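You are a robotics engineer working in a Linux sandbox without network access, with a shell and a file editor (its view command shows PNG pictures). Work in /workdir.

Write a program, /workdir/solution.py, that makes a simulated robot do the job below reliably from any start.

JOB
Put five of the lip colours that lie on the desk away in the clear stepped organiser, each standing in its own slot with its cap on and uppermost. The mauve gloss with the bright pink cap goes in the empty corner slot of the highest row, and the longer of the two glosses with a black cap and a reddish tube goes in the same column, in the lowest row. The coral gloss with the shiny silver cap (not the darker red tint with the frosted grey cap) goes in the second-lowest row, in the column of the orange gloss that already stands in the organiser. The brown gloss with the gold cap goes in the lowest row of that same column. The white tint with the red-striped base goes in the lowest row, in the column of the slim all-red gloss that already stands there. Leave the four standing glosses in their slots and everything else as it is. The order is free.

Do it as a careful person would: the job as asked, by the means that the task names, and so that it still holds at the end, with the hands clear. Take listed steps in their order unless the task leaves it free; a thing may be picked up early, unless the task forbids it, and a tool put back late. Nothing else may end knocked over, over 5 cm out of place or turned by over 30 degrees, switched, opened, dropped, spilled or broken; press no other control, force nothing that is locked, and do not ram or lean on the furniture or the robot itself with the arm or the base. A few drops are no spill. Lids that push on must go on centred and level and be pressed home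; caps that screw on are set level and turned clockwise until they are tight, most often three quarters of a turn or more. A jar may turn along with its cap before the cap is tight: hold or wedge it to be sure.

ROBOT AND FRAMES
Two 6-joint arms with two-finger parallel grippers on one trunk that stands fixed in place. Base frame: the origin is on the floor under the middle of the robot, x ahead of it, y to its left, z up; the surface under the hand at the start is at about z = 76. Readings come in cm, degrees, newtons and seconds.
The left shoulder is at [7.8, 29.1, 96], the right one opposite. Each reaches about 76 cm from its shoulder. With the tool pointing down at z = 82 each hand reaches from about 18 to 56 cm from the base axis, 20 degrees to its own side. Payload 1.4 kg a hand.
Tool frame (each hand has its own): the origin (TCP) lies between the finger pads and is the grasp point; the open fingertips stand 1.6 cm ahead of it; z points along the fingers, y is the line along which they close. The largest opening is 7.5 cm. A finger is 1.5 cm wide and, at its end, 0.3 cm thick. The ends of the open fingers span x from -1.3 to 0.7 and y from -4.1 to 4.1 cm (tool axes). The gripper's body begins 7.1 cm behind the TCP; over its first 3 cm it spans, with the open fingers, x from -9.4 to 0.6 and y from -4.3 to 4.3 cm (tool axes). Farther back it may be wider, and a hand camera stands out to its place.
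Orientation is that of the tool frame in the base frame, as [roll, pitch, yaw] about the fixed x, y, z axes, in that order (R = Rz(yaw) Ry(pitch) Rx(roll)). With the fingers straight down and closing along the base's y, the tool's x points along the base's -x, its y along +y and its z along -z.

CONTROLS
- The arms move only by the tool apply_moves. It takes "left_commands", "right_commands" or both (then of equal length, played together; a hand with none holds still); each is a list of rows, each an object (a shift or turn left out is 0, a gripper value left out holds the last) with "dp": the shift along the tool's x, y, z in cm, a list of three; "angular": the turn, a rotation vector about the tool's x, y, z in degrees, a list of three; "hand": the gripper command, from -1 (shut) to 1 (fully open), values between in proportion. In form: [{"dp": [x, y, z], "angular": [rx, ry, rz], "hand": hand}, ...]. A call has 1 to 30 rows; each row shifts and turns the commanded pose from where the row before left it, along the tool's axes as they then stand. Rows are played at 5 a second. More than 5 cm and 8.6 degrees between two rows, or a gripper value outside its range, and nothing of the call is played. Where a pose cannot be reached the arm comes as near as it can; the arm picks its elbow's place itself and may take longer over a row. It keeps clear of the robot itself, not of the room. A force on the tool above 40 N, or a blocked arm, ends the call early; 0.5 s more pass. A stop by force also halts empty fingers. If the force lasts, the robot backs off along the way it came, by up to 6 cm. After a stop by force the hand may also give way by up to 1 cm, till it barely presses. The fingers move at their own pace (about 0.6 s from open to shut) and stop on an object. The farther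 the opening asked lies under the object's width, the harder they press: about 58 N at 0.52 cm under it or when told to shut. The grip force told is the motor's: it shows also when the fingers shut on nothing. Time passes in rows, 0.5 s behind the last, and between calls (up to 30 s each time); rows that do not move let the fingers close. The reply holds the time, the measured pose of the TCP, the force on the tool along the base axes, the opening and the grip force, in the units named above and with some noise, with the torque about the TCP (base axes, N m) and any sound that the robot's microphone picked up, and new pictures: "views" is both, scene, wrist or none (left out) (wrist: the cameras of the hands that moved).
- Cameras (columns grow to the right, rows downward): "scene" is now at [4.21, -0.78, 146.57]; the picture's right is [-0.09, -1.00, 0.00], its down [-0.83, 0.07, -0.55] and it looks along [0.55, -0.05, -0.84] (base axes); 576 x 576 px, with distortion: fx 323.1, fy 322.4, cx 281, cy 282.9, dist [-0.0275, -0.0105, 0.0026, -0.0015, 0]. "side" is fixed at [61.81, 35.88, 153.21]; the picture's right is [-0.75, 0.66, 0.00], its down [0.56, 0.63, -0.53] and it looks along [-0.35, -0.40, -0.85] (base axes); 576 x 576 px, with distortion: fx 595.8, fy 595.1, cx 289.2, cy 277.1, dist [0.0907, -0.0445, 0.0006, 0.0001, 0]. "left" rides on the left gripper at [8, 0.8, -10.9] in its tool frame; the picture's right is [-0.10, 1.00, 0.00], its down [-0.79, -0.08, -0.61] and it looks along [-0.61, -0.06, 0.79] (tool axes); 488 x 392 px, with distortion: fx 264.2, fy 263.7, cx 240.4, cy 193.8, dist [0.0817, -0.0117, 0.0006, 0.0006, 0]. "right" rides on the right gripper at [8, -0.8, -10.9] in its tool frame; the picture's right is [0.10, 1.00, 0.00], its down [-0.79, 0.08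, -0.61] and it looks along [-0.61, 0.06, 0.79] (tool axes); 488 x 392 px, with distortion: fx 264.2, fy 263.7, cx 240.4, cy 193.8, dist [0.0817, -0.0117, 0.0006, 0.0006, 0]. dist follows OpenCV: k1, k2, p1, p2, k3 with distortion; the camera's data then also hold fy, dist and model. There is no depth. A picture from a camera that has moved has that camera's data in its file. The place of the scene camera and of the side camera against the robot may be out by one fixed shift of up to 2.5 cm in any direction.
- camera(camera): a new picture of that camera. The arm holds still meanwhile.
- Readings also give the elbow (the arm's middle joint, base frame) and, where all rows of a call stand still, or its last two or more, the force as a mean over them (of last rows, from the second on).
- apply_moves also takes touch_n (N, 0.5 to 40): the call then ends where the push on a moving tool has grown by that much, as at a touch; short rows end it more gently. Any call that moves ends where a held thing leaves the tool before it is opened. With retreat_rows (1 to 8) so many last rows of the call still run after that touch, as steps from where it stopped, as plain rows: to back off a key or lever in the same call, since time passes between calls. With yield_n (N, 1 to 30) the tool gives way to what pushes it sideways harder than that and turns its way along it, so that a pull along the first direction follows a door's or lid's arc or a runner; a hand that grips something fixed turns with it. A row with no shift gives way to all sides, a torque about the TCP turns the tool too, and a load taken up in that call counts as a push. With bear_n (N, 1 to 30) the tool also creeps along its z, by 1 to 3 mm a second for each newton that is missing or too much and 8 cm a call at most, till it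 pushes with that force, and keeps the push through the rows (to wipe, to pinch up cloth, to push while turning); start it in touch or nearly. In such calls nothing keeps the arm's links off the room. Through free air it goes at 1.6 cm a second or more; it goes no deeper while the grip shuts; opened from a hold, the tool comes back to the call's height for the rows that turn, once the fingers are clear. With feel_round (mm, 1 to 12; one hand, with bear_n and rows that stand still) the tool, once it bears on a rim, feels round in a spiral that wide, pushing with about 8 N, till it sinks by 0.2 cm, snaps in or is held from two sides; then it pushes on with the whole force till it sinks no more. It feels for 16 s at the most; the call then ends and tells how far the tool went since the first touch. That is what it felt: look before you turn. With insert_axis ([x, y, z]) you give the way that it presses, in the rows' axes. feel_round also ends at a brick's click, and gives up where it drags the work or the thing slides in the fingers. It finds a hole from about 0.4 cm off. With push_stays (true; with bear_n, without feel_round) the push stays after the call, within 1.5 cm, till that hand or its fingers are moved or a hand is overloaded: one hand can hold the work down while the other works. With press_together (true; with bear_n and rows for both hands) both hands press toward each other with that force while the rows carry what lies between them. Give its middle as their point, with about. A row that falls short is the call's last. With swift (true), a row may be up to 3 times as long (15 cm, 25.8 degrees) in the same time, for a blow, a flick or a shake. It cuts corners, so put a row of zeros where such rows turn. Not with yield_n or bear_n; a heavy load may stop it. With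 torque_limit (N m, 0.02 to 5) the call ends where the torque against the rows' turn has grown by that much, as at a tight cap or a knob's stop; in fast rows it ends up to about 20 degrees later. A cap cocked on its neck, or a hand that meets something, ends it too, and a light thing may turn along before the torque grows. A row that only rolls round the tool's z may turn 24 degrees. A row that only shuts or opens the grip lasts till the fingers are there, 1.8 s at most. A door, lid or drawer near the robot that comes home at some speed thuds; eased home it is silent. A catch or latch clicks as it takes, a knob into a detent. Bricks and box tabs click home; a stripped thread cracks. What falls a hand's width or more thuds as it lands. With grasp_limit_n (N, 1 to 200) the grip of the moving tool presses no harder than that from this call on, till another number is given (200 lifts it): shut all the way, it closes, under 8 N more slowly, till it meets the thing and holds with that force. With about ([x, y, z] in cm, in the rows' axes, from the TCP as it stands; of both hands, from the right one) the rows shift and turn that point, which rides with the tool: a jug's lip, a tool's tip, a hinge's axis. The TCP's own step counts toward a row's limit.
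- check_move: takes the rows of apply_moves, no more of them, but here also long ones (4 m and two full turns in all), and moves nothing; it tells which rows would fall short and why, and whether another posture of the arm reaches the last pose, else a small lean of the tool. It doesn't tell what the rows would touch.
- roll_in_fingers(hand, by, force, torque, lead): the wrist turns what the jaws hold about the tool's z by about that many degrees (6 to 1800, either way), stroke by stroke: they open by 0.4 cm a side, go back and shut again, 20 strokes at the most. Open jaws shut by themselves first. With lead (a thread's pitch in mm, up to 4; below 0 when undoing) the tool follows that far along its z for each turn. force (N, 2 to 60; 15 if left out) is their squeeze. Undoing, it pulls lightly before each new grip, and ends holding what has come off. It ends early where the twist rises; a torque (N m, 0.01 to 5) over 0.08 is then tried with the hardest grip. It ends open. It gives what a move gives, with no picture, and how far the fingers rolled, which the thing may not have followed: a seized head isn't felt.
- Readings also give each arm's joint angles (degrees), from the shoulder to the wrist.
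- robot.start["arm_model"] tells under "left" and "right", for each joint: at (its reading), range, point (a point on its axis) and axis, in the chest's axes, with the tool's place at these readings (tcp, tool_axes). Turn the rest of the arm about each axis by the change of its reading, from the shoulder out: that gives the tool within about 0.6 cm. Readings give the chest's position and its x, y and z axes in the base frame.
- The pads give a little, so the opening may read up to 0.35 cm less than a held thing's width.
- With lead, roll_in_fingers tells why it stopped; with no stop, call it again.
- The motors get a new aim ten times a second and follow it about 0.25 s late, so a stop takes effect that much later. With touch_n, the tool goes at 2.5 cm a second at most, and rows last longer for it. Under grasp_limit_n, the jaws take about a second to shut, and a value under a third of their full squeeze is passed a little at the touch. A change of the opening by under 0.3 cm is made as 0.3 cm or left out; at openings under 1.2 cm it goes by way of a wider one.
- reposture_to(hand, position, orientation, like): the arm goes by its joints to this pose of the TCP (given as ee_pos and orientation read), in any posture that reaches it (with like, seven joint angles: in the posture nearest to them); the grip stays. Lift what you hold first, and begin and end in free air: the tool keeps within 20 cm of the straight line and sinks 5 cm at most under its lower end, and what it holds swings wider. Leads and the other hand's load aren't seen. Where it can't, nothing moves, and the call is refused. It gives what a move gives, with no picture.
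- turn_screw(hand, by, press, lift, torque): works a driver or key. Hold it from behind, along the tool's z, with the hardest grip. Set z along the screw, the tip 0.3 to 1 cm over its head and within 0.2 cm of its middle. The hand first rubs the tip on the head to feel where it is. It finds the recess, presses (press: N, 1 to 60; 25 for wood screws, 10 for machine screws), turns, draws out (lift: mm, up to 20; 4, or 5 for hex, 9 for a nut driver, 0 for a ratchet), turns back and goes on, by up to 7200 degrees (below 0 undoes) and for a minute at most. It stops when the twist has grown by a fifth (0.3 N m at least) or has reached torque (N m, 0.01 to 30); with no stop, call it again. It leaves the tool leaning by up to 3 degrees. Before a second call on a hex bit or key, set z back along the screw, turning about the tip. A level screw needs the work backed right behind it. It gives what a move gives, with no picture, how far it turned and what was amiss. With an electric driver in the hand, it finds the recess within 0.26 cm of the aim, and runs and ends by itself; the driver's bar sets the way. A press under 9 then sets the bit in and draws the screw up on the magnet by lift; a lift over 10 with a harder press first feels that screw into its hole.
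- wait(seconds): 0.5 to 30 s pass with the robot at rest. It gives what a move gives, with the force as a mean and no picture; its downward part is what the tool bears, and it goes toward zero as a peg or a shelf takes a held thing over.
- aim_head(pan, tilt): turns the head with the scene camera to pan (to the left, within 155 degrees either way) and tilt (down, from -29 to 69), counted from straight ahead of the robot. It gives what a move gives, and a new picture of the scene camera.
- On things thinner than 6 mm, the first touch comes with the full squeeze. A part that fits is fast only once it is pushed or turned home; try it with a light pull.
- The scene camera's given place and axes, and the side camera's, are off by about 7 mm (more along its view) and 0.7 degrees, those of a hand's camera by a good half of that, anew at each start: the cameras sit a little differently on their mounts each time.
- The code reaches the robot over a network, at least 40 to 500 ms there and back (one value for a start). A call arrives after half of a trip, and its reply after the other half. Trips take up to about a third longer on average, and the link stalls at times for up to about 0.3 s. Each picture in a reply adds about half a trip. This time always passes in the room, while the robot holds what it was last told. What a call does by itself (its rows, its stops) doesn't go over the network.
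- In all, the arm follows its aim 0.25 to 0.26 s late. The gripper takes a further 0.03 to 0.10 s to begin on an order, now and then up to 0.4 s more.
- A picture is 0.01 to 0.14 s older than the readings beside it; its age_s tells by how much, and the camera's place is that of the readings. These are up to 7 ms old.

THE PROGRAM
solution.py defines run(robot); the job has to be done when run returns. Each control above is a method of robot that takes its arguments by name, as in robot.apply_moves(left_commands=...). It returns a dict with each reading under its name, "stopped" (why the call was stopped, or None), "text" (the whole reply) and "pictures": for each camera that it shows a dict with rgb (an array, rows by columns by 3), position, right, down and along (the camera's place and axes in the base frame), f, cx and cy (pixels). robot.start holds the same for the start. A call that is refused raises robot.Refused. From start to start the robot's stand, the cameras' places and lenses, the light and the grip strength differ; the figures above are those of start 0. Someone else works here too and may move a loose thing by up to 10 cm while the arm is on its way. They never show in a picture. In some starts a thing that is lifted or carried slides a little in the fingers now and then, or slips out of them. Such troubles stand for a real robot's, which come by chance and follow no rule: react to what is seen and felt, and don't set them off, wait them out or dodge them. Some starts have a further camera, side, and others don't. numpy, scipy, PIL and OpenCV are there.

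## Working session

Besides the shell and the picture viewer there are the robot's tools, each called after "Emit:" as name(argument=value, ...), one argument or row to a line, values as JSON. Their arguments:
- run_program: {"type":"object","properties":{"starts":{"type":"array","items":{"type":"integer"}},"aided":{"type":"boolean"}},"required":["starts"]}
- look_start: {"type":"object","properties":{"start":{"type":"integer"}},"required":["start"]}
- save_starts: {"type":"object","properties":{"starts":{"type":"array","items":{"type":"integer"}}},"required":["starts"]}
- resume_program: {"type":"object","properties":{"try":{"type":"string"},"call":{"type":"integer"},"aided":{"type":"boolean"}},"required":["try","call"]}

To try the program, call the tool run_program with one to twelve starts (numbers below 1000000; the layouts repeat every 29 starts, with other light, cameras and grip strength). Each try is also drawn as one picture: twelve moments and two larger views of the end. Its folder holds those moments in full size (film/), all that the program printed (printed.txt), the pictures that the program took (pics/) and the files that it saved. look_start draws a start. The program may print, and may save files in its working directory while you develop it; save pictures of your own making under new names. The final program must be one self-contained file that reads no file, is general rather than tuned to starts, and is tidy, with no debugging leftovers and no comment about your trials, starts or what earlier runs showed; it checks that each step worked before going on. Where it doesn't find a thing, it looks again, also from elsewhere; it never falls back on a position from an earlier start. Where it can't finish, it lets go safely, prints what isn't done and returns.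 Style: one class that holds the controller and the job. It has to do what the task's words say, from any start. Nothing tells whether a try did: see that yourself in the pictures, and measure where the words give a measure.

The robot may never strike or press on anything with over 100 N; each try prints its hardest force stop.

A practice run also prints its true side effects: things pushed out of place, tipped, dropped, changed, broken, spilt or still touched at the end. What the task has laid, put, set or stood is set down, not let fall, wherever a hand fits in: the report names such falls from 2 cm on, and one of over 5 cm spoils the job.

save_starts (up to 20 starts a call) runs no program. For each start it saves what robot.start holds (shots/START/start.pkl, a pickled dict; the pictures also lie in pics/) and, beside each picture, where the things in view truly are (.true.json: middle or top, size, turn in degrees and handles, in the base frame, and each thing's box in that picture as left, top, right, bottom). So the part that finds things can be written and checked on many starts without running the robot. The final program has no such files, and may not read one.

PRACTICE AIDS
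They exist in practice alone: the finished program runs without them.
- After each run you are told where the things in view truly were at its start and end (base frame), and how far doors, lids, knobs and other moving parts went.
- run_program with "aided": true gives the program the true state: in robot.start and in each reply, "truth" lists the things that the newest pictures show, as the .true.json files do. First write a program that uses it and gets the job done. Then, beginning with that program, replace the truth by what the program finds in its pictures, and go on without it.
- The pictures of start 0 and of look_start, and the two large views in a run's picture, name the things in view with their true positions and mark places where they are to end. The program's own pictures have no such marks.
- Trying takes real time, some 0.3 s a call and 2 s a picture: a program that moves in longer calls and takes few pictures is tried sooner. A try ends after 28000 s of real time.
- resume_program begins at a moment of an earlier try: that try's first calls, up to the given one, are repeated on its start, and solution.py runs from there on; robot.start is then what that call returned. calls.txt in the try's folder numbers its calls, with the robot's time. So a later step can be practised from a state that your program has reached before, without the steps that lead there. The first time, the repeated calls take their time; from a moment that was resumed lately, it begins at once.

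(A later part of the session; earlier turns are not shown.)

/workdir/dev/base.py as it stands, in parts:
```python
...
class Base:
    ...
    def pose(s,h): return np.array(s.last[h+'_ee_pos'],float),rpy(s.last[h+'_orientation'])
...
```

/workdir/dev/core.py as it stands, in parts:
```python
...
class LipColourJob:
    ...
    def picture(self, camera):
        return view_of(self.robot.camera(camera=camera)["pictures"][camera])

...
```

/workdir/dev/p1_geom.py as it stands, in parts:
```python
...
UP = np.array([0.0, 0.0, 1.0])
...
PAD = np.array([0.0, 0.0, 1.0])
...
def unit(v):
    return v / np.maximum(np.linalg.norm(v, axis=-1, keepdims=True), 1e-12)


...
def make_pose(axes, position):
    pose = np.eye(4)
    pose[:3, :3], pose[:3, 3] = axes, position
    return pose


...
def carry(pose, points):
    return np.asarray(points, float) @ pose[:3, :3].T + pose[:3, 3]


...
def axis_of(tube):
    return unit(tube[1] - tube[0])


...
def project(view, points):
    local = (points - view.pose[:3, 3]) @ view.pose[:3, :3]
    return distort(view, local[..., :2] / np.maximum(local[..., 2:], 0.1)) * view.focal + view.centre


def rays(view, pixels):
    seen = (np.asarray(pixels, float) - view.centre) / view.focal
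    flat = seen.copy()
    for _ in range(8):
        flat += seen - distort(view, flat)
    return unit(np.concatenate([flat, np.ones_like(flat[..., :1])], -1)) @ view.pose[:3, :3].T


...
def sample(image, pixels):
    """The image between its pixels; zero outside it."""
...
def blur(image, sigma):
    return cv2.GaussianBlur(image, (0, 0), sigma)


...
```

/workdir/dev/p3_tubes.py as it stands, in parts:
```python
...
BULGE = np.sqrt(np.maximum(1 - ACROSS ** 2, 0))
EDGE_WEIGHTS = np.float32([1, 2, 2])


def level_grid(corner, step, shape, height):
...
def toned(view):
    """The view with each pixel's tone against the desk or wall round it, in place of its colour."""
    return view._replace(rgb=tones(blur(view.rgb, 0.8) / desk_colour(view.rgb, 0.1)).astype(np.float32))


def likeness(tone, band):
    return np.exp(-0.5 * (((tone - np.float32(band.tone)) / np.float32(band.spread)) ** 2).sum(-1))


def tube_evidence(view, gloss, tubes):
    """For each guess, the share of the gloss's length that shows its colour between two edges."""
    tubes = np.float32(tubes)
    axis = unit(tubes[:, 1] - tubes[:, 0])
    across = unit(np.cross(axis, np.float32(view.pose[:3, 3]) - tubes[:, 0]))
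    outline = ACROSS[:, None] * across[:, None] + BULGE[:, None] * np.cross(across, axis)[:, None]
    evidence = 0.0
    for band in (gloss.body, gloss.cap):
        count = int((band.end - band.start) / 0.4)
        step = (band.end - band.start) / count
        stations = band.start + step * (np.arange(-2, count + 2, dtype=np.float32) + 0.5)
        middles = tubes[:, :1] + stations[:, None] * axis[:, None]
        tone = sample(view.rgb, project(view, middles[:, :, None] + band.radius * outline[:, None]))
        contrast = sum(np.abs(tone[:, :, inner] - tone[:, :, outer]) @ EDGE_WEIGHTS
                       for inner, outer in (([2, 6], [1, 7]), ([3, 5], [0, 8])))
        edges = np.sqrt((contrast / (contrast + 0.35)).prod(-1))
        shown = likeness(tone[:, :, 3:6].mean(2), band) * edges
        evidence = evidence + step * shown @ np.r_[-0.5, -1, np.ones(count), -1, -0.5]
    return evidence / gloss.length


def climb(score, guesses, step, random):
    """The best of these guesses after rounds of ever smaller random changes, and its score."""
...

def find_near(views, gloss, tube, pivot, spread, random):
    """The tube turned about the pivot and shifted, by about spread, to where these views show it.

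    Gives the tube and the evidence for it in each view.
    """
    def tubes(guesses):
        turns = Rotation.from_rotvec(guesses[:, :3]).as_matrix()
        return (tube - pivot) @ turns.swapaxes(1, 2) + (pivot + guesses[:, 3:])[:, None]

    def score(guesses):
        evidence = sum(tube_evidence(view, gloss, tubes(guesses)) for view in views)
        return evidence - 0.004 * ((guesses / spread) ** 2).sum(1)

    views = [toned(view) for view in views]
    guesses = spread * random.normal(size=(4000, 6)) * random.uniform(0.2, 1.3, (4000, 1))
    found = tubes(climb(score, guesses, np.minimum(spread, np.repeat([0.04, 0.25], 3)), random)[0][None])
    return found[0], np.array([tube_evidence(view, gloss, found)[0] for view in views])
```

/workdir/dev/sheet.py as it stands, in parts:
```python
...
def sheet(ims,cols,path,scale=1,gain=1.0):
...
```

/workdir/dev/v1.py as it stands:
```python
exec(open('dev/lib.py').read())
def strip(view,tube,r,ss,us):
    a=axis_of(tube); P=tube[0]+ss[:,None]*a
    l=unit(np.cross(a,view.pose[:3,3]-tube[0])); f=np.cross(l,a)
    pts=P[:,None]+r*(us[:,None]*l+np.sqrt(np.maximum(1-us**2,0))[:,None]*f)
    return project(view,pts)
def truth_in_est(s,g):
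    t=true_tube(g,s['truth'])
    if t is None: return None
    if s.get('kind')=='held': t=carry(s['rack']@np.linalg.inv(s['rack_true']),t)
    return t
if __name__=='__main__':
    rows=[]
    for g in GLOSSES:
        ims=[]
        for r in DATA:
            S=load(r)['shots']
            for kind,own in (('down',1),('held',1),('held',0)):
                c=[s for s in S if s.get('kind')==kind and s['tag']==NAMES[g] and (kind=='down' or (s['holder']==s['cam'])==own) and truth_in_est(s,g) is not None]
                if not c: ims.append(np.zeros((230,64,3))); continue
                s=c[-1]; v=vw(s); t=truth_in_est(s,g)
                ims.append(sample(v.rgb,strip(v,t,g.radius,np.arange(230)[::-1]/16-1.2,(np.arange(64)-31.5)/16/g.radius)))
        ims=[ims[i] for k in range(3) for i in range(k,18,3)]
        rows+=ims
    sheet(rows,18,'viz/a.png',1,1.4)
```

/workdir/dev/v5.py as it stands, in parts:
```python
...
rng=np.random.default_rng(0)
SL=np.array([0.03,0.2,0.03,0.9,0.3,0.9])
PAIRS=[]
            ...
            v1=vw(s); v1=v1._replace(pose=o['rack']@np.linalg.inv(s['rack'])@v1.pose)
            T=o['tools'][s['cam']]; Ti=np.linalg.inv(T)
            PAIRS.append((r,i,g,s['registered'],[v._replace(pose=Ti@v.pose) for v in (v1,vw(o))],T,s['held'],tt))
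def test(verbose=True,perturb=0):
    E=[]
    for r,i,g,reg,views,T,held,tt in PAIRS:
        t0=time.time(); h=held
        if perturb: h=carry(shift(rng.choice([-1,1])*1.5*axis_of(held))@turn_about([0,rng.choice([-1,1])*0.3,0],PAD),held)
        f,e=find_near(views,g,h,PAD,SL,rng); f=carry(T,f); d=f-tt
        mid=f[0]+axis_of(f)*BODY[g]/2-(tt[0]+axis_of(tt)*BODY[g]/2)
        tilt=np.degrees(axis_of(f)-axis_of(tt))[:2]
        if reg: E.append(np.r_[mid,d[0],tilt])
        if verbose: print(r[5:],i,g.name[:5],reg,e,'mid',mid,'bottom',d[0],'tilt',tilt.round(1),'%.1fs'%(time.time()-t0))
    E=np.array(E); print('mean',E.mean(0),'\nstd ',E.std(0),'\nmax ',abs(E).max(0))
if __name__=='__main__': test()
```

```bash
cd /workdir && python - <<'E'
s=open('/workdir/dev/p3_tubes.py').read()
s=s[:s.index('\n\ndef find_near')]
s+='''

def changed(tube, pivot, changes):
    """The tube turned about the pivot and shifted by each of these changes."""
    turns = Rotation.from_rotvec(changes[:, :3]).as_matrix()
    return (tube - pivot) @ turns.swapaxes(1, 2) + (pivot + changes[:, 3:])[:, None]


def axis_rays(view, gloss, tube):
    """Rays midway between the two edges of a roughly known tube, all along it, and their weights."""
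    axis, eye = axis_of(tube), view.pose[:3, 3]
    across, steps = unit(np.cross(axis, eye - tube[0])), np.linspace(-2, 2, 41)
    points, weights = [], []
    for band in (gloss.body, gloss.cap):
        middles = tube[0] + np.arange(band.start + 0.3, band.end - 0.2, 0.2)[:, None] * axis
        tone = sample(view.rgb, project(view, middles[:, None] + band.radius * steps[:, None] * across))
        tone = cv2.blur(tone, (1, 3))
        slope = np.sqrt(np.abs(np.gradient(tone, axis=1)) @ EDGE_WEIGHTS)
        paired = sum(slope[:, 14 - half:27 - half] * slope[:, 14 + half:27 + half] for half in (9, 10, 11))
        peak = np.maximum(paired - 0.7 * paired.max(1, keepdims=True), 1e-9)
        points.append(middles + band.radius * (peak @ steps[14:27] / peak.sum(1))[:, None] * across)
        weights.append(likeness(tone[:, 15:26].mean(1), band) * np.minimum(paired.max(1) / 0.2, 1))
    return unit(np.concatenate(points) - eye), np.concatenate(weights)


def find_near(views, gloss, tube, pivot, spread, random):
    """The tube turned about the pivot and shifted, by about spread, to where these views show it.

    Gives the tube and the evidence for it in each view.
    """
    def score(changes):
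        evidence = sum(tube_evidence(view, gloss, changed(tube, pivot, changes)) for view in views)
        return evidence - 0.004 * ((changes / spread) ** 2).sum(1)

    def misses(change):
        moved = changed(tube, pivot, change[None])[0]
        sideways = []
        for view, (lines, weights) in zip(views, seen):
            eye = view.pose[:3, 3]
            sideways.append(weights * (lines @ unit(np.cross(*(moved - eye)))) * np.linalg.norm(moved[0] - eye) / 0.06)
        return np.r_[*sideways, change / spread, (moved - rough).mean(0) @ axis_of(rough) / 0.05]

    views = [toned(view) for view in views]
    changes = spread * random.normal(size=(4000, 6)) * random.uniform(0.2, 1.3, (4000, 1))
    change, _ = climb(score, changes, np.minimum(spread, np.repeat([0.04, 0.25], 3)), random)
    rough = changed(tube, pivot, change[None])[0]
    for _ in range(3):
        seen = [axis_rays(view, gloss, changed(tube, pivot, change[None])[0]) for view in views]
        change = least_squares(misses, change, loss="cauchy", x_scale=spread).x
    found = changed(tube, pivot, change[None])
    return found[0], np.array([tube_evidence(view, gloss, found)[0] for view in views])
'''
s=s.replace("np.r_[*sideways, change / spread, (moved - rough).mean(0) @ axis_of(rough) / 0.05]","np.hstack([*sideways, change / spread, (moved - rough).mean(0) @ axis_of(rough) / 0.05])")
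open('/workdir/dev/p3_tubes.py','w').write(s)
E
python dev/v5.py
```

```text
009_start0 15 mauve True [0.31 0.32] mid [-0.06 -0.1  -0.15] bottom [-0.09 -0.08 -0.15] tilt [ 0.3 -0.2] 1.0s
009_start0 17 mauve True [0.32 0.34] mid [-0.02 -0.06 -0.15] bottom [-0.02 -0.03 -0.15] tilt [ 0.1 -0.4] 0.8s
009_start0 26 long  True [0.4  0.38] mid [-0.04 -0.08  0.03] bottom [-0.04 -0.09  0.03] tilt [0.  0.1] 0.5s
009_start0 28 long  True [0.41 0.36] mid [-0.09 -0.08  0.07] bottom [-0.09 -0.19  0.07] tilt [0.1 1.8] 0.7s
009_start0 37 coral True [0.19 0.34] mid [-0.08 -0.02  0.09] bottom [ 0.04 -0.17  0.1 ] tilt [-2.2  2.6] 0.5s
009_start0 39 coral True [0.2  0.35] mid [-0.1  -0.01  0.1 ] bottom [ 0.01 -0.01  0.1 ] tilt [-2.   0.1] 0.5s
009_start0 48 brown True [0.56 0.41] mid [-0.07  0.03 -0.22] bottom [-0.05  0.1  -0.22] tilt [-0.5 -1.4] 0.5s
009_start0 50 brown True [0.63 0.43] mid [-0.03 -0.04 -0.11] bottom [ 0.08 -0.05 -0.11] tilt [-2.5  0.1] 0.6s
009_start0 59 white True [0.26 0.35] mid [-0.36 -0.18 -0.02] bottom [0.11 0.1  0.06] tilt [-14.5  -8.7] 0.7s
009_start0 61 white True [0.17 0.29] mid [-0.06  0.02 -0.04] bottom [-0.03  0.09 -0.04] tilt [-1.2 -2.1] 0.6s
009_start3 15 mauve False [0.21 0.37] mid [-0.15 -0.21 -0.02] bottom [-0.23 -0.27 -0.02] tilt [1.  0.6] 1.0s
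009_start3 17 mauve True [0.25 0.41] mid [ 0.02 -0.1  -0.04] bottom [ 0.09 -0.18 -0.05] tilt [-0.9  0.9] 0.9s
009_start3 39 coral False [0.17 0.4 ] mid [-0.07 -0.06  0.01] bottom [ 0.03 -0.2   0.02] tilt [-1.8  2.4] 0.7s
009_start3 41 coral False [0.25 0.41] mid [-0.11  0.1   0.07] bottom [ 0.25 -0.17  0.09] tilt [-6.4  4.8] 0.7s
009_start3 43 coral False [0.2  0.42] mid [-0.02 -0.11  0.08] bottom [ 0.28 -0.41  0.1 ] tilt [-5.5  5.4] 0.7s
009_start3 45 coral False [0.22 0.41] mid [-0.07 -0.01 -0.03] bottom [ 0.2  -0.27 -0.  ] tilt [-4.9  4.7] 0.7s
009_start3 47 coral True [0.23 0.39] mid [-0.07 -0.01  0.15] bottom [ 0.13 -0.13  0.16] tilt [-3.6  2.1] 0.6s
009_start3 59 brown True [0.54 0.51] mid [-0.08  0.02 -0.17] bottom [-0.06  0.11 -0.18] tilt [-0.4 -1.9] 0.7s
009_start3 61 brown True [0.53 0.51] mid [-0.02 -0.03 -0.08] bottom [ 0.04 -0.1  -0.08] tilt [-1.2  1.4] 0.7s
009_start3 70 white True [0.23 0.28] mid [-0.1   0.02  0.22] bottom [-0.24 -0.19  0.24] tilt [4.3 6.5] 0.7s
009_start3 72 white True [0.23 0.38] mid [-0.09 -0.03 -0.03] bottom [-0.08 -0.1  -0.03] tilt [-0.5  2.2] 0.7s
010_start1 15 mauve False [0.28 0.29] mid [-0.05 -0.09 -0.02] bottom [-0.04 -0.23 -0.02] tilt [-0.1  1.6] 1.1s
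010_start1 17 mauve True [0.31 0.32] mid [-0.09 -0.06 -0.03] bottom [-0.11  0.01 -0.03] tilt [ 0.2 -0.9] 1.1s
010_start1 26 long  True [0.43 0.31] mid [-0.03 -0.08  0.02] bottom [-0.01 -0.06  0.02] tilt [-0.4 -0.3] 0.9s
010_start1 28 long  True [0.44 0.3 ] mid [-0.03  0.02  0.04] bottom [-0.02  0.05  0.04] tilt [-0.2 -0.6] 0.8s
010_start1 37 coral True [0.17 0.34] mid [-0.09  0.02  0.03] bottom [ 0.02 -0.    0.03] tilt [-2.   0.5] 0.9s
010_start1 39 coral True [0.16 0.32] mid [-0.05 -0.03  0.16] bottom [ 0.03 -0.06  0.16] tilt [-1.5  0.6] 0.9s
010_start1 48 brown True [0.53 0.43] mid [-0.12 -0.02 -0.12] bottom [-0.07 -0.06 -0.12] tilt [-1.2  1. ] 0.7s
010_start1 50 brown True [0.54 0.47] mid [-0.05 -0.03 -0.14] bottom [ 0.02 -0.08 -0.14] tilt [-1.5  1.2] 0.7s
010_start2 15 mauve False [0.3  0.36] mid [-0.17 -0.12  0.01] bottom [-0.24 -0.14  0.01] tilt [0.9 0.3] 1.1s
010_start2 17 mauve False [0.3  0.35] mid [ 0.02 -0.05  0.1 ] bottom [ 0.09 -0.07  0.1 ] tilt [-1.   0.3] 1.0s
010_start2 19 mauve False [0.29 0.36] mid [ 0.01  0.03 -0.13] bottom [ 0.04 -0.02 -0.13] tilt [-0.3  0.5] 0.8s
010_start2 28 long  True [0.49 0.44] mid [-0.01  0.01 -0.01] bottom [ 0.09  0.03 -0.01] tilt [-1.6 -0.3] 0.5s
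010_start2 30 long  True [0.5  0.44] mid [-0.02  0.01 -0.05] bottom [-0.02 -0.   -0.05] tilt [0.1 0.2] 0.6s
010_start2 39 coral True [0.22 0.37] mid [-0.05 -0.05  0.04] bottom [ 0.33 -0.37  0.07] tilt [-6.8  5.7] 0.6s
010_start2 41 coral True [0.17 0.37] mid [-0.02 -0.07  0.03] bottom [ 0.2  -0.16  0.03] tilt [-3.9  1.6] 0.6s
010_start2 50 brown True [0.49 0.36] mid [-0.03  0.02 -0.21] bottom [ 0.09 -0.02 -0.21] tilt [-2.7  1. ] 0.5s
010_start2 52 brown True [0.53 0.39] mid [-0.02  0.02 -0.18] bottom [ 0.05  0.03 -0.18] tilt [-1.6 -0.2] 0.5s
010_start2 61 white True [0.35 0.3 ] mid [ 0.03 -0.12 -0.09] bottom [ 0.03 -0.15 -0.09] tilt [-0.2  1. ] 0.5s
010_start2 63 white True [0.35 0.3 ] mid [ 0.02 -0.1  -0.18] bottom [-0.01 -0.07 -0.18] tilt [ 0.9 -0.9] 0.5s
010_start4 15 mauve False [0.26 0.28] mid [-0.06 -0.05 -0.22] bottom [-0.09 -0.09 -0.22] tilt [0.4 0.4] 1.0s
010_start4 17 mauve True [0.28 0.31] mid [-0.04 -0.02  0.  ] bottom [ 0.03 -0.    0.  ] tilt [-0.9 -0.2] 0.9s
010_start4 26 long  True [0.39 0.31] mid [-0.03 -0.03  0.06] bottom [ 0.08 -0.11  0.06] tilt [-1.8  1.3] 0.7s
010_start4 28 long  True [0.37 0.29] mid [-0.01 -0.03  0.05] bottom [ 0.13 -0.09  0.05] tilt [-2.4  1.1] 0.8s
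010_start4 37 coral True [0.18 0.38] mid [-0.09 -0.03  0.06] bottom [ 0.05 -0.22  0.07] tilt [-2.5  3.4] 0.7s
010_start4 39 coral True [0.16 0.36] mid [ 0.01 -0.05  0.1 ] bottom [ 0.27 -0.21  0.1 ] tilt [-4.6  2.9] 0.6s
010_start4 51 brown True [0.58 0.48] mid [ 0.01  0.01 -0.18] bottom [ 0.12  0.02 -0.18] tilt [-2.4 -0.1] 0.4s
010_start4 53 brown True [0.61 0.48] mid [ 0.03  0.04 -0.2 ] bottom [ 0.08  0.09 -0.2 ] tilt [-1.1 -1.1] 0.4s
010_start4 62 white True [0.16 0.21] mid [ 0.07 -0.01  0.08] bottom [ 0.1  -0.01  0.08] tilt [-0.9  0. ] 0.4s
010_start4 64 white True [0.14 0.26] mid [-0.09  0.02  0.02] bottom [-0.17 -0.01  0.01] tilt [2.5 0.8] 0.4s
010_start4 66 white False [0.21 0.28] mid [-0.05 -0.01  0.04] bottom [-0.08  0.01  0.04] tilt [ 0.7 -0.6] 0.4s
010_start7 15 mauve False [0.29 0.3 ] mid [-0.11 -0.16  0.01] bottom [-0.02 -0.03  0.01] tilt [-1.1 -1.6] 0.6s
010_start7 17 mauve True [0.3  0.32] mid [-0.02 -0.03 -0.18] bottom [-0.03 -0.06 -0.18] tilt [0.2 0.3] 0.5s
010_start7 26 long  True [0.46 0.38] mid [-0.11 -0.06  0.1 ] bottom [-0.14 -0.1   0.1 ] tilt [0.5 0.7] 0.5s
010_start7 28 long  True [0.45 0.39] mid [-0.09  0.01  0.06] bottom [-0.15  0.12  0.06] tilt [ 0.9 -2. ] 0.5s
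010_start7 37 coral True [0.2  0.35] mid [-0.08 -0.06  0.19] bottom [ 0.04 -0.26  0.19] tilt [-2.3  3.6] 0.5s
010_start7 39 coral True [0.2  0.37] mid [-0.04  0.01  0.1 ] bottom [ 0.05 -0.01  0.1 ] tilt [-1.4  0.4] 0.5s
010_start7 48 brown True [0.56 0.47] mid [-0.07 -0.07 -0.16] bottom [-0.06 -0.08 -0.16] tilt [-0.1  0.1] 0.4s
010_start7 50 brown True [0.57 0.49] mid [-0.02 -0.02 -0.16] bottom [-0.04 -0.05 -0.16] tilt [0.3 0.7] 0.4s
010_start7 59 white True [0.3 0.3] mid [ 0.03 -0.05 -0.12] bottom [ 0.02  0.   -0.12] tilt [ 0.2 -1.6] 0.4s
010_start7 61 white True [0.3  0.41] mid [ 0.33 -0.22 -0.32] bottom [-0.36  0.04 -0.16] tilt [21.4 -8. ] 0.4s
mean [-0.04 -0.03 -0.03  0.01 -0.06 -0.03 -0.85  0.31] 
std  [0.08 0.05 0.12 0.12 0.1  0.12 4.12 2.47] 
max  [ 0.36  0.22  0.32  0.36  0.37  0.24 21.44  8.74]
```

```bash
cd /workdir && cat > dev/v6.py <<'E'
exec(open('dev/v5.py').read().split("if __name__=='__main__': test")[0])
ims=[]
want=eval(sys.argv[1])
for r,i,g,reg,views,T,held,tt in PAIRS:
    if (r[-1],i) not in want: continue
    f,e=find_near(views,g,held,PAD,SL,rng); t=carry(np.linalg.inv(T),tt)
    for v in views:
        ss=np.arange(400)[::-1]/40-1.2; us=(np.arange(160)-79.5)/40/g.radius
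        a=axis_of(t); P=t[0]+ss[:,None]*a; l=unit(np.cross(a,v.pose[:3,3]-t[0]))
        im=np.ascontiguousarray(sample(v.rgb,project(v,P[:,None]+g.radius*us[:,None]*l))*1.4)
        def px(lines):
            n=np.cross(l,a); E=v.pose[:3,3]; Q=E+lines*(((t[0]-E)@n)/(lines@n))[:,None]
            return np.c_[(Q-t[0])@l*40+79.5,399-((Q-t[0])@a+1.2)*40]
        lines,w=axis_rays(toned(v),g,f)
        p=px(unit(f-v.pose[:3,3])).round().astype(int); cv2.line(im,p[0].tolist(),p[1].tolist(),(0,255,255),1)
        for q,ww in zip(px(lines),w): cv2.circle(im,q.round().astype(int).tolist(),2,(0,255*float(ww),0),-1)
        ims.append(im)
sheet(ims,8,'viz/a.png',1,1)
E
python dev/v6.py "[('0',59),('7',61),('3',70),('4',62),('2',39),('4',39),('0',37),('4',28)]"
```

```text
(no output)
```

View /workdir/viz/a.png

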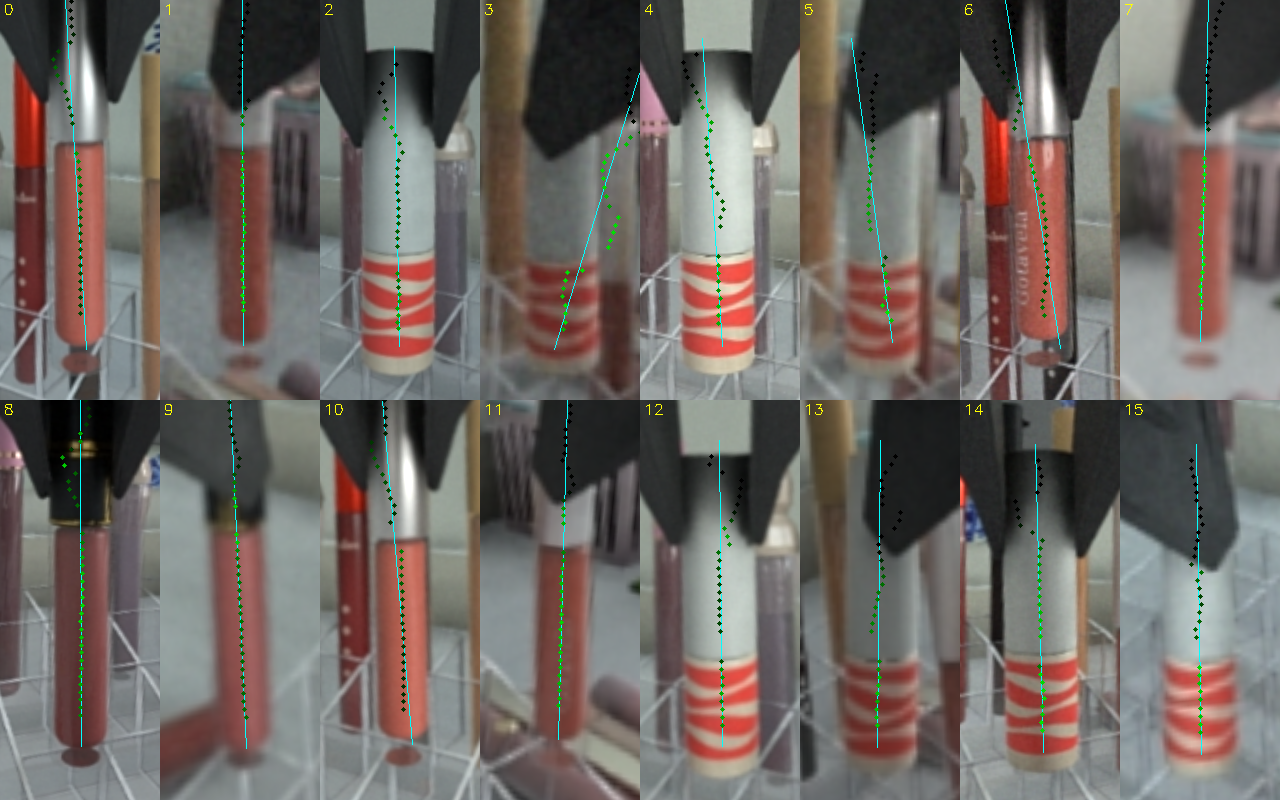

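```bash
cd /workdir && python - <<'E'
s=open('/workdir/dev/p3_tubes.py').read()
s=s[:s.index('\n\ndef changed')]
s=s.replace('''def likeness(tone, band):
    return np.exp(-0.5 * (((tone - np.float32(band.tone)) / np.float32(band.spread)) ** 2).sum(-1))
''','''def likeness(tone, band, slack=1.0):
    return np.exp(-0.5 * (((tone - np.float32(band.tone)) / np.float32(band.spread) / slack) ** 2).sum(-1))
''').replace("def tube_evidence(view, gloss, tubes):","def tube_evidence(view, gloss, tubes, slack=1.0):").replace("mean(2), band) * edges","mean(2), band, slack) * edges").replace("np.r_[-0.5, -1, np.ones(count), -1, -0.5]","np.r_[-0.5, -0.5, np.ones(count), -0.5, -0.5]")
s=s.replace('''EDGE_WEIGHTS = np.float32([1, 2, 2])
''','''EDGE_WEIGHTS = np.float32([1, 2, 2])
UPRIGHT_SLACK = 1.5
''')
s+='''

def axis_rays(view, band, tube):
    """Rays midway between the two edges of a roughly known tube, all along this band, and their weights."""
    axis, eye = axis_of(tube), view.pose[:3, 3]
    across, steps = band.radius * unit(np.cross(axis, eye - tube[0])), np.linspace(-2, 2, 41)
    middles = tube[0] + np.linspace(band.start + 0.3, min(band.end - 0.3, 5.4), 16)[:, None] * axis
    tone = cv2.blur(sample(view.rgb, project(view, middles[:, None] + steps[:, None] * across)), (1, 3))
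    slope = np.sqrt(np.abs(np.gradient(tone, axis=1)) @ EDGE_WEIGHTS)
    paired = sum(slope[:, 14 - half:27 - half] * slope[:, 14 + half:27 + half] for half in (9, 10, 11))
    peak = np.maximum(paired - 0.7 * paired.max(1, keepdims=True), 1e-9)
    middles += (peak @ steps[14:27] / peak.sum(1))[:, None] * across
    return unit(middles - eye), likeness(tone[:, 15:26].mean(1), band, 2.5) * np.minimum(paired.max(1) / 0.2, 1)


def find_upright(views, gloss, frame, pivot, spread, random):
    """Where these toned views show a tube that is expected along the frame's z, and each one's evidence.

    The frame's origin is pivot above the tube's bottom; it may turn and shift by about spread.
    """
    def tubes(changes):
        axes = Rotation.from_rotvec(changes[:, :2] @ np.eye(2, 3)).apply(UP)
        return carry(frame, changes[:, None, 2:] + np.array([[-pivot], [gloss.length - pivot]]) * axes[:, None])

    def evidence(changes):
        return np.array([tube_evidence(view, gloss, tubes(changes), UPRIGHT_SLACK) for view in views])

    def misses(change):
        tube, sideways = tubes(change[None])[0], []
        for view, (lines, weights) in zip(views, seen):
            ends = tube - view.pose[:3, 3]
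            sideways.append(weights * (lines @ unit(np.cross(*ends))) * np.linalg.norm(ends[0]) / 0.08)
        return np.hstack([*sideways, change / spread, (change[4] - rough[4]) / 0.05])

    guesses = spread * random.normal(size=(3000, 5)) * random.uniform(0.2, 1.5, (3000, 1))
    rough, _ = climb(lambda changes: evidence(changes).sum(0) - 0.01 * ((changes / spread) ** 2).sum(1),
                     guesses, np.minimum(spread, [0.04, 0.04, 0.2, 0.2, 0.3]), random)
    change = rough
    for _ in range(3):
        seen = [axis_rays(view, gloss.body, tubes(change[None])[0]) for view in views]
        change = least_squares(misses, change, loss="soft_l1", x_scale=spread).x
    return tubes(change[None])[0], evidence(change[None])[:, 0]
'''
open('/workdir/dev/p3_tubes.py','w').write(s)
s=open('/workdir/dev/v5.py').read()
s=s.replace("SL=np.array([0.03,0.2,0.03,0.9,0.3,0.9])",'''SL=np.array([0.02,0.15,0.25,0.25,0.8])
def find_near(views,g,h,PAD,SL,rng):
    a=axis_of(h); y=unit(np.cross(a,np.cross([0,1,0],a))); piv=(PAD-h[0])@a
    return find_upright([toned(v) for v in views],g,make_pose(np.c_[np.cross(y,a),y,a],h[0]+piv*a),piv,SL,rng)''')
s=s.replace("if __name__=='__main__': test()","if __name__=='__main__': test(int(sys.argv[1]),int(sys.argv[2]))")
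s=s.replace("if verbose: print","if verbose or abs(d[0,:2]).max()>.2 or abs(tilt).max()>3.5: print").replace("E.append(np.r_[mid,d[0],tilt])","E.append(np.r_[mid,d[0],tilt,e])").replace("abs(E).max(0))","abs(E).max(0),'\\nmin e',E[:,-2:].min(0))")
open('/workdir/dev/v5.py','w').write(s)
E
python dev/v5.py 0 0 & python dev/v5.py 0 1 > /tmp/o2; wait; cat /tmp/o2
```

```text
009_start3 15 mauve False [0.31 0.41] mid [-0.17 -0.2  -0.07] bottom [-0.22 -0.27 -0.07] tilt [0.5 0.9] 0.6s
009_start3 70 white True [0.33 0.41] mid [-0.16 -0.05 -0.09] bottom [-0.33 -0.12 -0.08] tilt [5.2 2.2] 0.5s
010_start1 15 mauve False [0.37 0.36] mid [-0.05 -0.09 -0.16] bottom [-0.04 -0.23 -0.16] tilt [-0.   1.7] 0.6s
010_start2 15 mauve False [0.38 0.38] mid [-0.17 -0.12  0.09] bottom [-0.25 -0.15  0.09] tilt [1.  0.3] 0.9s
mean [-0.04 -0.03 -0.07 -0.01 -0.03 -0.07 -0.52 -0.04  0.48  0.44] 
std  [0.05 0.04 0.09 0.09 0.08 0.09 1.4  1.21 0.13 0.07] 
max  [0.16 0.12 0.23 0.33 0.18 0.24 5.16 2.91 0.72 0.6 ] 
min e [0.32 0.33]
009_start0 50 brown True [0.7  0.48] mid [-0.05 -0.04 -0.01] bottom [ 0.13 -0.03 -0.  ] tilt [-4.1 -0.2] 0.7s
009_start0 59 white True [0.35 0.3 ] mid [-1.26 -0.77  0.26] bottom [-1.49 -0.9   0.28] tilt [7.  4.1] 0.7s
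009_start3 15 mauve False [0.28 0.41] mid [-0.16 -0.19  0.34] bottom [-0.22 -0.27  0.34] tilt [0.7 1. ] 0.7s
009_start3 59 brown True [0.51 0.21] mid [ 0.25  0.19 -0.05] bottom [1.42 0.84 0.28] tilt [-25.6 -14.3] 0.4s
009_start3 70 white True [0.36 0.39] mid [ 0.09  0.07 -0.19] bottom [ 0.47  0.27 -0.14] tilt [-11.7  -6.3] 0.6s
010_start1 15 mauve False [0.35 0.35] mid [-0.06 -0.08 -0.94] bottom [-0.02 -0.23 -0.94] tilt [-0.5  1.9] 0.8s
010_start2 15 mauve False [0.33 0.01] mid [ 1.17 -0.51  0.9 ] bottom [ 1.19 -0.55  0.9 ] tilt [-0.3  0.6] 1.0s
010_start4 62 white True [0.35 0.34] mid [ 0.05 -0.02  0.03] bottom [0.2  0.01 0.05] tilt [-4.5 -1. ] 0.4s
010_start7 61 white True [0.44 0.34] mid [-0.01 -0.04 -0.19] bottom [-0.12 -0.08 -0.18] tilt [3.5 1.3] 0.4s
mean [-0.06 -0.04 -0.09  0.01 -0.02 -0.08 -1.4  -0.53  0.47  0.43] 
std  [0.18 0.12 0.25 0.31 0.19 0.26 4.27 2.47 0.13 0.07] 
max  [ 1.26  0.77  0.97  1.49  0.9   0.97 25.64 14.31  0.72  0.59] 
min e [0.32 0.21]
```

```bash
cd /workdir && python - <<'E'
s=open('/workdir/dev/p3_tubes.py').read()
s=s.replace('''def likeness(''','''def novelty(view, backdrop):
    """How surely each pixel shows something that is not in the earlier picture from the same place."""
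    now, before = (blur(picture.rgb, 1.2) + 8 for picture in (view, backdrop))
    near = np.ones((3, 3))
    ratio = np.log(now / np.clip(now, cv2.erode(before, near), cv2.dilate(before, near)))
    return np.clip(blur(np.ptp(ratio, axis=2) / 0.1 + np.abs(ratio.mean(2)) / 0.3, 1.5) - 0.3, 0, 1)


def likeness(''')
s=s.replace('''def find_upright(views, gloss, frame, pivot, spread, random):
    """Where these toned views show''','''def find_upright(views, backdrops, gloss, frame, pivot, spread, random):
    """Where these views show''')
s=s.replace("UPRIGHT_SLACK) for view in views])","UPRIGHT_SLACK) for view in wiped])")
s=s.replace('''    guesses = spread * random.normal(size=(3000''','''    masks = [1 if backdrop is None else novelty(view, backdrop)[..., None] for view, backdrop in zip(views, backdrops)]
    views = [toned(view) for view in views]
    wiped = [view._replace(rgb=BARE + mask * (view.rgb - BARE)) for view, mask in zip(views, masks)]
    guesses = spread * random.normal(size=(3000''')
s=s.replace("UPRIGHT_SLACK = 1.5","BARE, UPRIGHT_SLACK = np.float32([1, 0, 0]), 1.5")
open('/workdir/dev/p3_tubes.py','w').write(s)
s=open('/workdir/dev/v5.py').read()
s=s.replace("find_upright([toned(v) for v in views],g","find_upright(views[:2],[None,views[2]],g").replace("for v in (v1,vw(o))]","for v in (v1,vw(o),vw([b for b in S[:i] if b['cam']==o['cam'] and not b.get('kind')][-1]))]")
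open('/workdir/dev/v5.py','w').write(s)
E
cat > /tmp/l.py <<'E'
exec(open('dev/v5.py').read().split("if __name__=='__main__': test")[0])
ims=[]
for r,i,g,reg,views,T,held,tt in PAIRS[1::4][:12]:
    m=novelty(views[1],views[2])[...,None]; ims.append((views[1].rgb*m+(1-m)*[0,60,90])[:260,60:420])
sheet(ims,4,'viz/a.png',0.85,1.4)
E
python /tmp/l.py; python dev/v5.py 0 0 & python dev/v5.py 0 1 > /tmp/o2; wait; cat /tmp/o2
```

```text
009_start0 59 white True [0.37 0.3 ] mid [-0.1  -0.03 -0.12] bottom [-0.2  -0.08 -0.11] tilt [3.2 1.6] 0.4s
009_start3 15 mauve False [0.31 0.43] mid [-0.17 -0.2  -0.07] bottom [-0.22 -0.27 -0.07] tilt [0.5 0.9] 0.5s
009_start3 70 white True [0.33 0.34] mid [-0.16 -0.05 -0.11] bottom [-0.34 -0.13 -0.1 ] tilt [5.4 2.3] 0.4s
010_start1 15 mauve False [0.37 0.37] mid [-0.05 -0.09 -0.15] bottom [-0.04 -0.23 -0.16] tilt [-0.   1.7] 0.5s
010_start2 15 mauve False [0.38 0.4 ] mid [-0.17 -0.12  0.1 ] bottom [-0.25 -0.15  0.1 ] tilt [1.  0.3] 0.5s
mean [-0.04 -0.03 -0.08 -0.02 -0.03 -0.08 -0.47 -0.01  0.48  0.44] 
std  [0.05 0.04 0.09 0.09 0.08 0.09 1.5  1.24 0.13 0.09] 
max  [0.16 0.12 0.36 0.34 0.18 0.36 5.43 2.93 0.72 0.63] 
min e [0.32 0.26]
009_start0 50 brown True [0.7 0.5] mid [-0.05 -0.04 -0.02] bottom [ 0.13 -0.03 -0.02] tilt [-4.1 -0.2] 0.4s
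009_start0 59 white True [0.35 0.17] mid [-1.26 -0.76  0.27] bottom [-1.45 -0.88  0.29] tilt [5.8 3.5] 0.4s
009_start3 15 mauve False [0.28 0.43] mid [-0.17 -0.19  0.34] bottom [-0.22 -0.27  0.34] tilt [0.7 1.1] 0.6s
009_start3 59 brown True [0.58 0.39] mid [ 0.05  0.11 -0.12] bottom [ 0.68  0.5  -0.03] tilt [-13.9  -8.7] 0.4s
009_start3 70 white True [0.38 0.28] mid [-0.12 -0.03  0.17] bottom [-0.29 -0.1   0.18] tilt [5.4 2.2] 0.4s
010_start1 15 mauve False [0.35 0.36] mid [-0.06 -0.08 -0.94] bottom [-0.02 -0.23 -0.94] tilt [-0.5  1.9] 0.5s
010_start2 15 mauve False [0.33 0.  ] mid [ 1.14 -0.5   0.9 ] bottom [ 1.34 -0.6   0.9 ] tilt [-2.4  1.2] 0.5s
010_start4 62 white True [0.34 0.31] mid [ 0.05 -0.02  0.07] bottom [0.18 0.   0.08] tilt [-4.  -0.7] 0.4s
mean [-0.06 -0.05 -0.07 -0.02 -0.03 -0.07 -0.77 -0.27  0.47  0.42] 
std  [0.18 0.11 0.24 0.24 0.16 0.24 2.72 1.72 0.13 0.09] 
max  [ 1.26  0.76  0.98  1.45  0.88  0.98 13.94  8.74  0.72  0.62] 
min e [0.31 0.17]
```

View /workdir/viz/a.png

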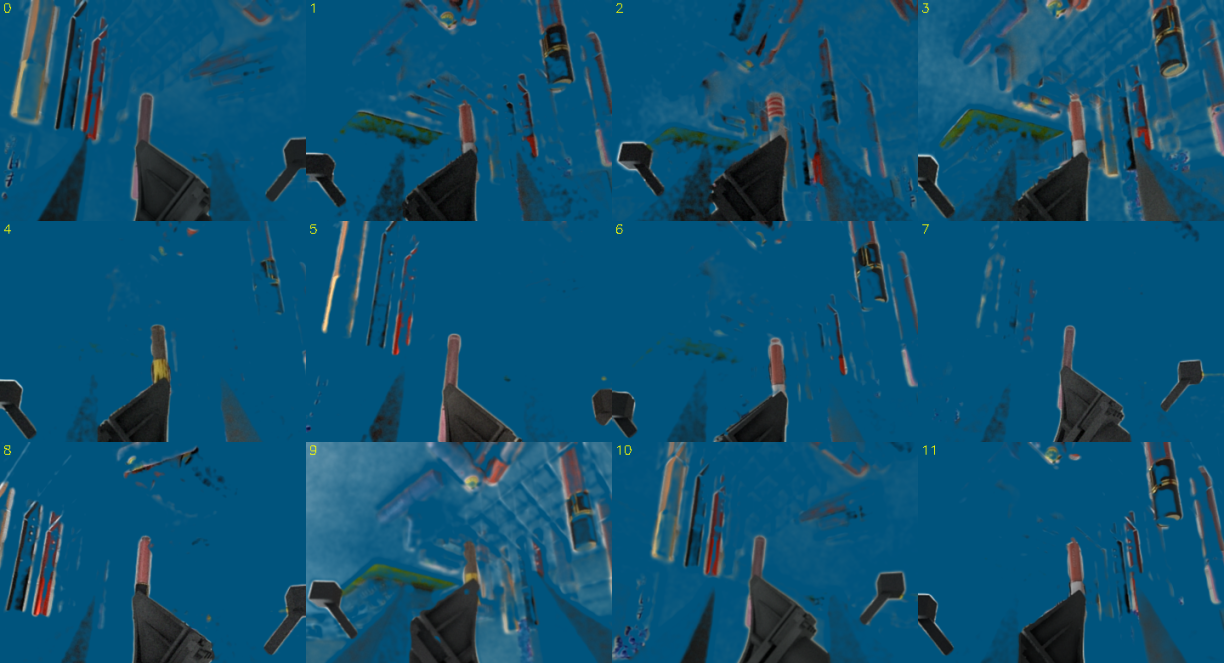

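```bash
cd /workdir && python - <<'E'
s=open('/workdir/dev/p3_tubes.py').read()
a=s.index('def novelty'); b=s.index('def likeness')
s=s[:a]+'''def novelty(view, backdrop, point):
    """How surely each pixel shows something that is not in an earlier view of the things round this point."""
    eye, pixels = view.pose[:3, 3], np.dstack(np.indices(view.rgb.shape[:2])[::-1])
    before = sample(backdrop.rgb, project(backdrop, eye + np.linalg.norm(point - eye) * rays(view, pixels)))
    now, before = blur(view.rgb, 1.2) + 8, blur(before, 1.2) + 8
    before *= np.median(now / before, axis=(0, 1))
    ratio = np.log(now / np.clip(now, cv2.erode(before, None), cv2.dilate(before, None)))
    return np.clip(blur(np.ptp(ratio, axis=2) / 0.1 + np.abs(ratio.mean(2)) / 0.3, 1.5) - 0.3, 0, 1)[..., None]


'''+s[b:]
s=s.replace("novelty(view, backdrop)[..., None] for","novelty(view, backdrop, frame[:3, 3]) for")
open('/workdir/dev/p3_tubes.py','w').write(s)
s=open('/workdir/dev/v5.py').read()
s=s.replace("vw([b for b in S[:i] if b['cam']==o['cam'] and not b.get('kind')][-1]))]","bv)]").replace("            T=o['tools']","            b=[b for b in S[:i] if b['cam']==o['cam'] and not b.get('kind')][-1]; bv=vw(b); bv=bv._replace(pose=o['rack']@np.linalg.inv(b['rack'])@bv.pose)\n            T=o['tools']")
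open('/workdir/dev/v5.py','w').write(s)
E
sed -i 's/novelty(views\[1\],views\[2\])\[...,None\]/novelty(views[1],views[2],PAD)/' /tmp/l.py
python /tmp/l.py; python dev/v5.py 0 0 & python dev/v5.py 0 1 > /tmp/o2; wait; cat /tmp/o2
```

```text
009_start0 59 white True [0.37 0.29] mid [-0.1  -0.03 -0.12] bottom [-0.21 -0.09 -0.12] tilt [3.4 1.7] 0.4s
009_start3 15 mauve False [0.31 0.43] mid [-0.17 -0.2  -0.07] bottom [-0.22 -0.27 -0.07] tilt [0.5 0.9] 0.6s
009_start3 70 white True [0.37 0.33] mid [-0.17 -0.06 -0.14] bottom [-0.35 -0.14 -0.13] tilt [5.6 2.4] 0.4s
010_start1 15 mauve False [0.37 0.37] mid [-0.05 -0.09 -0.16] bottom [-0.04 -0.23 -0.17] tilt [-0.1  1.7] 0.6s
010_start2 15 mauve False [0.38 0.4 ] mid [-0.17 -0.12  0.1 ] bottom [-0.25 -0.14  0.1 ] tilt [1.  0.3] 0.6s
mean [-0.04 -0.03 -0.08 -0.02 -0.03 -0.08 -0.46 -0.01  0.49  0.44] 
std  [0.05 0.04 0.1  0.09 0.08 0.1  1.53 1.25 0.13 0.09] 
max  [0.17 0.12 0.36 0.35 0.18 0.37 5.64 2.92 0.72 0.64] 
min e [0.32 0.27]
009_start0 50 brown True [0.7  0.49] mid [-0.05 -0.04 -0.03] bottom [ 0.13 -0.03 -0.02] tilt [-4.  -0.2] 0.6s
009_start3 15 mauve False [0.28 0.43] mid [-0.17 -0.19  0.33] bottom [-0.22 -0.27  0.33] tilt [0.7 1. ] 0.8s
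009_start3 59 brown True [0.52 0.16] mid [0.29 0.21 0.  ] bottom [1.5  0.88 0.36] tilt [-26.5 -14.7] 0.4s
009_start3 70 white True [0.38 0.27] mid [-0.11 -0.03  0.19] bottom [-0.29 -0.1   0.21] tilt [5.6 2.4] 0.6s
010_start1 15 mauve False [0.35 0.36] mid [-0.06 -0.08 -0.94] bottom [-0.02 -0.23 -0.94] tilt [-0.5  1.9] 0.6s
010_start2 15 mauve False [0.33 0.  ] mid [ 1.15 -0.5   0.91] bottom [ 1.24 -0.57  0.91] tilt [-1.1  0.8] 0.8s
010_start4 62 white True [0.35 0.32] mid [ 0.05 -0.02  0.03] bottom [0.19 0.01 0.05] tilt [-4.5 -1. ] 0.5s
mean [-0.04 -0.03 -0.09  0.02 -0.01 -0.08 -1.07 -0.42  0.47  0.42] 
std  [0.07 0.05 0.24 0.23 0.15 0.25 4.09 2.36 0.13 0.09] 
max  [ 0.29  0.21  1.02  1.5   0.88  1.02 26.49 14.74  0.72  0.63] 
min e [0.32 0.16]
```

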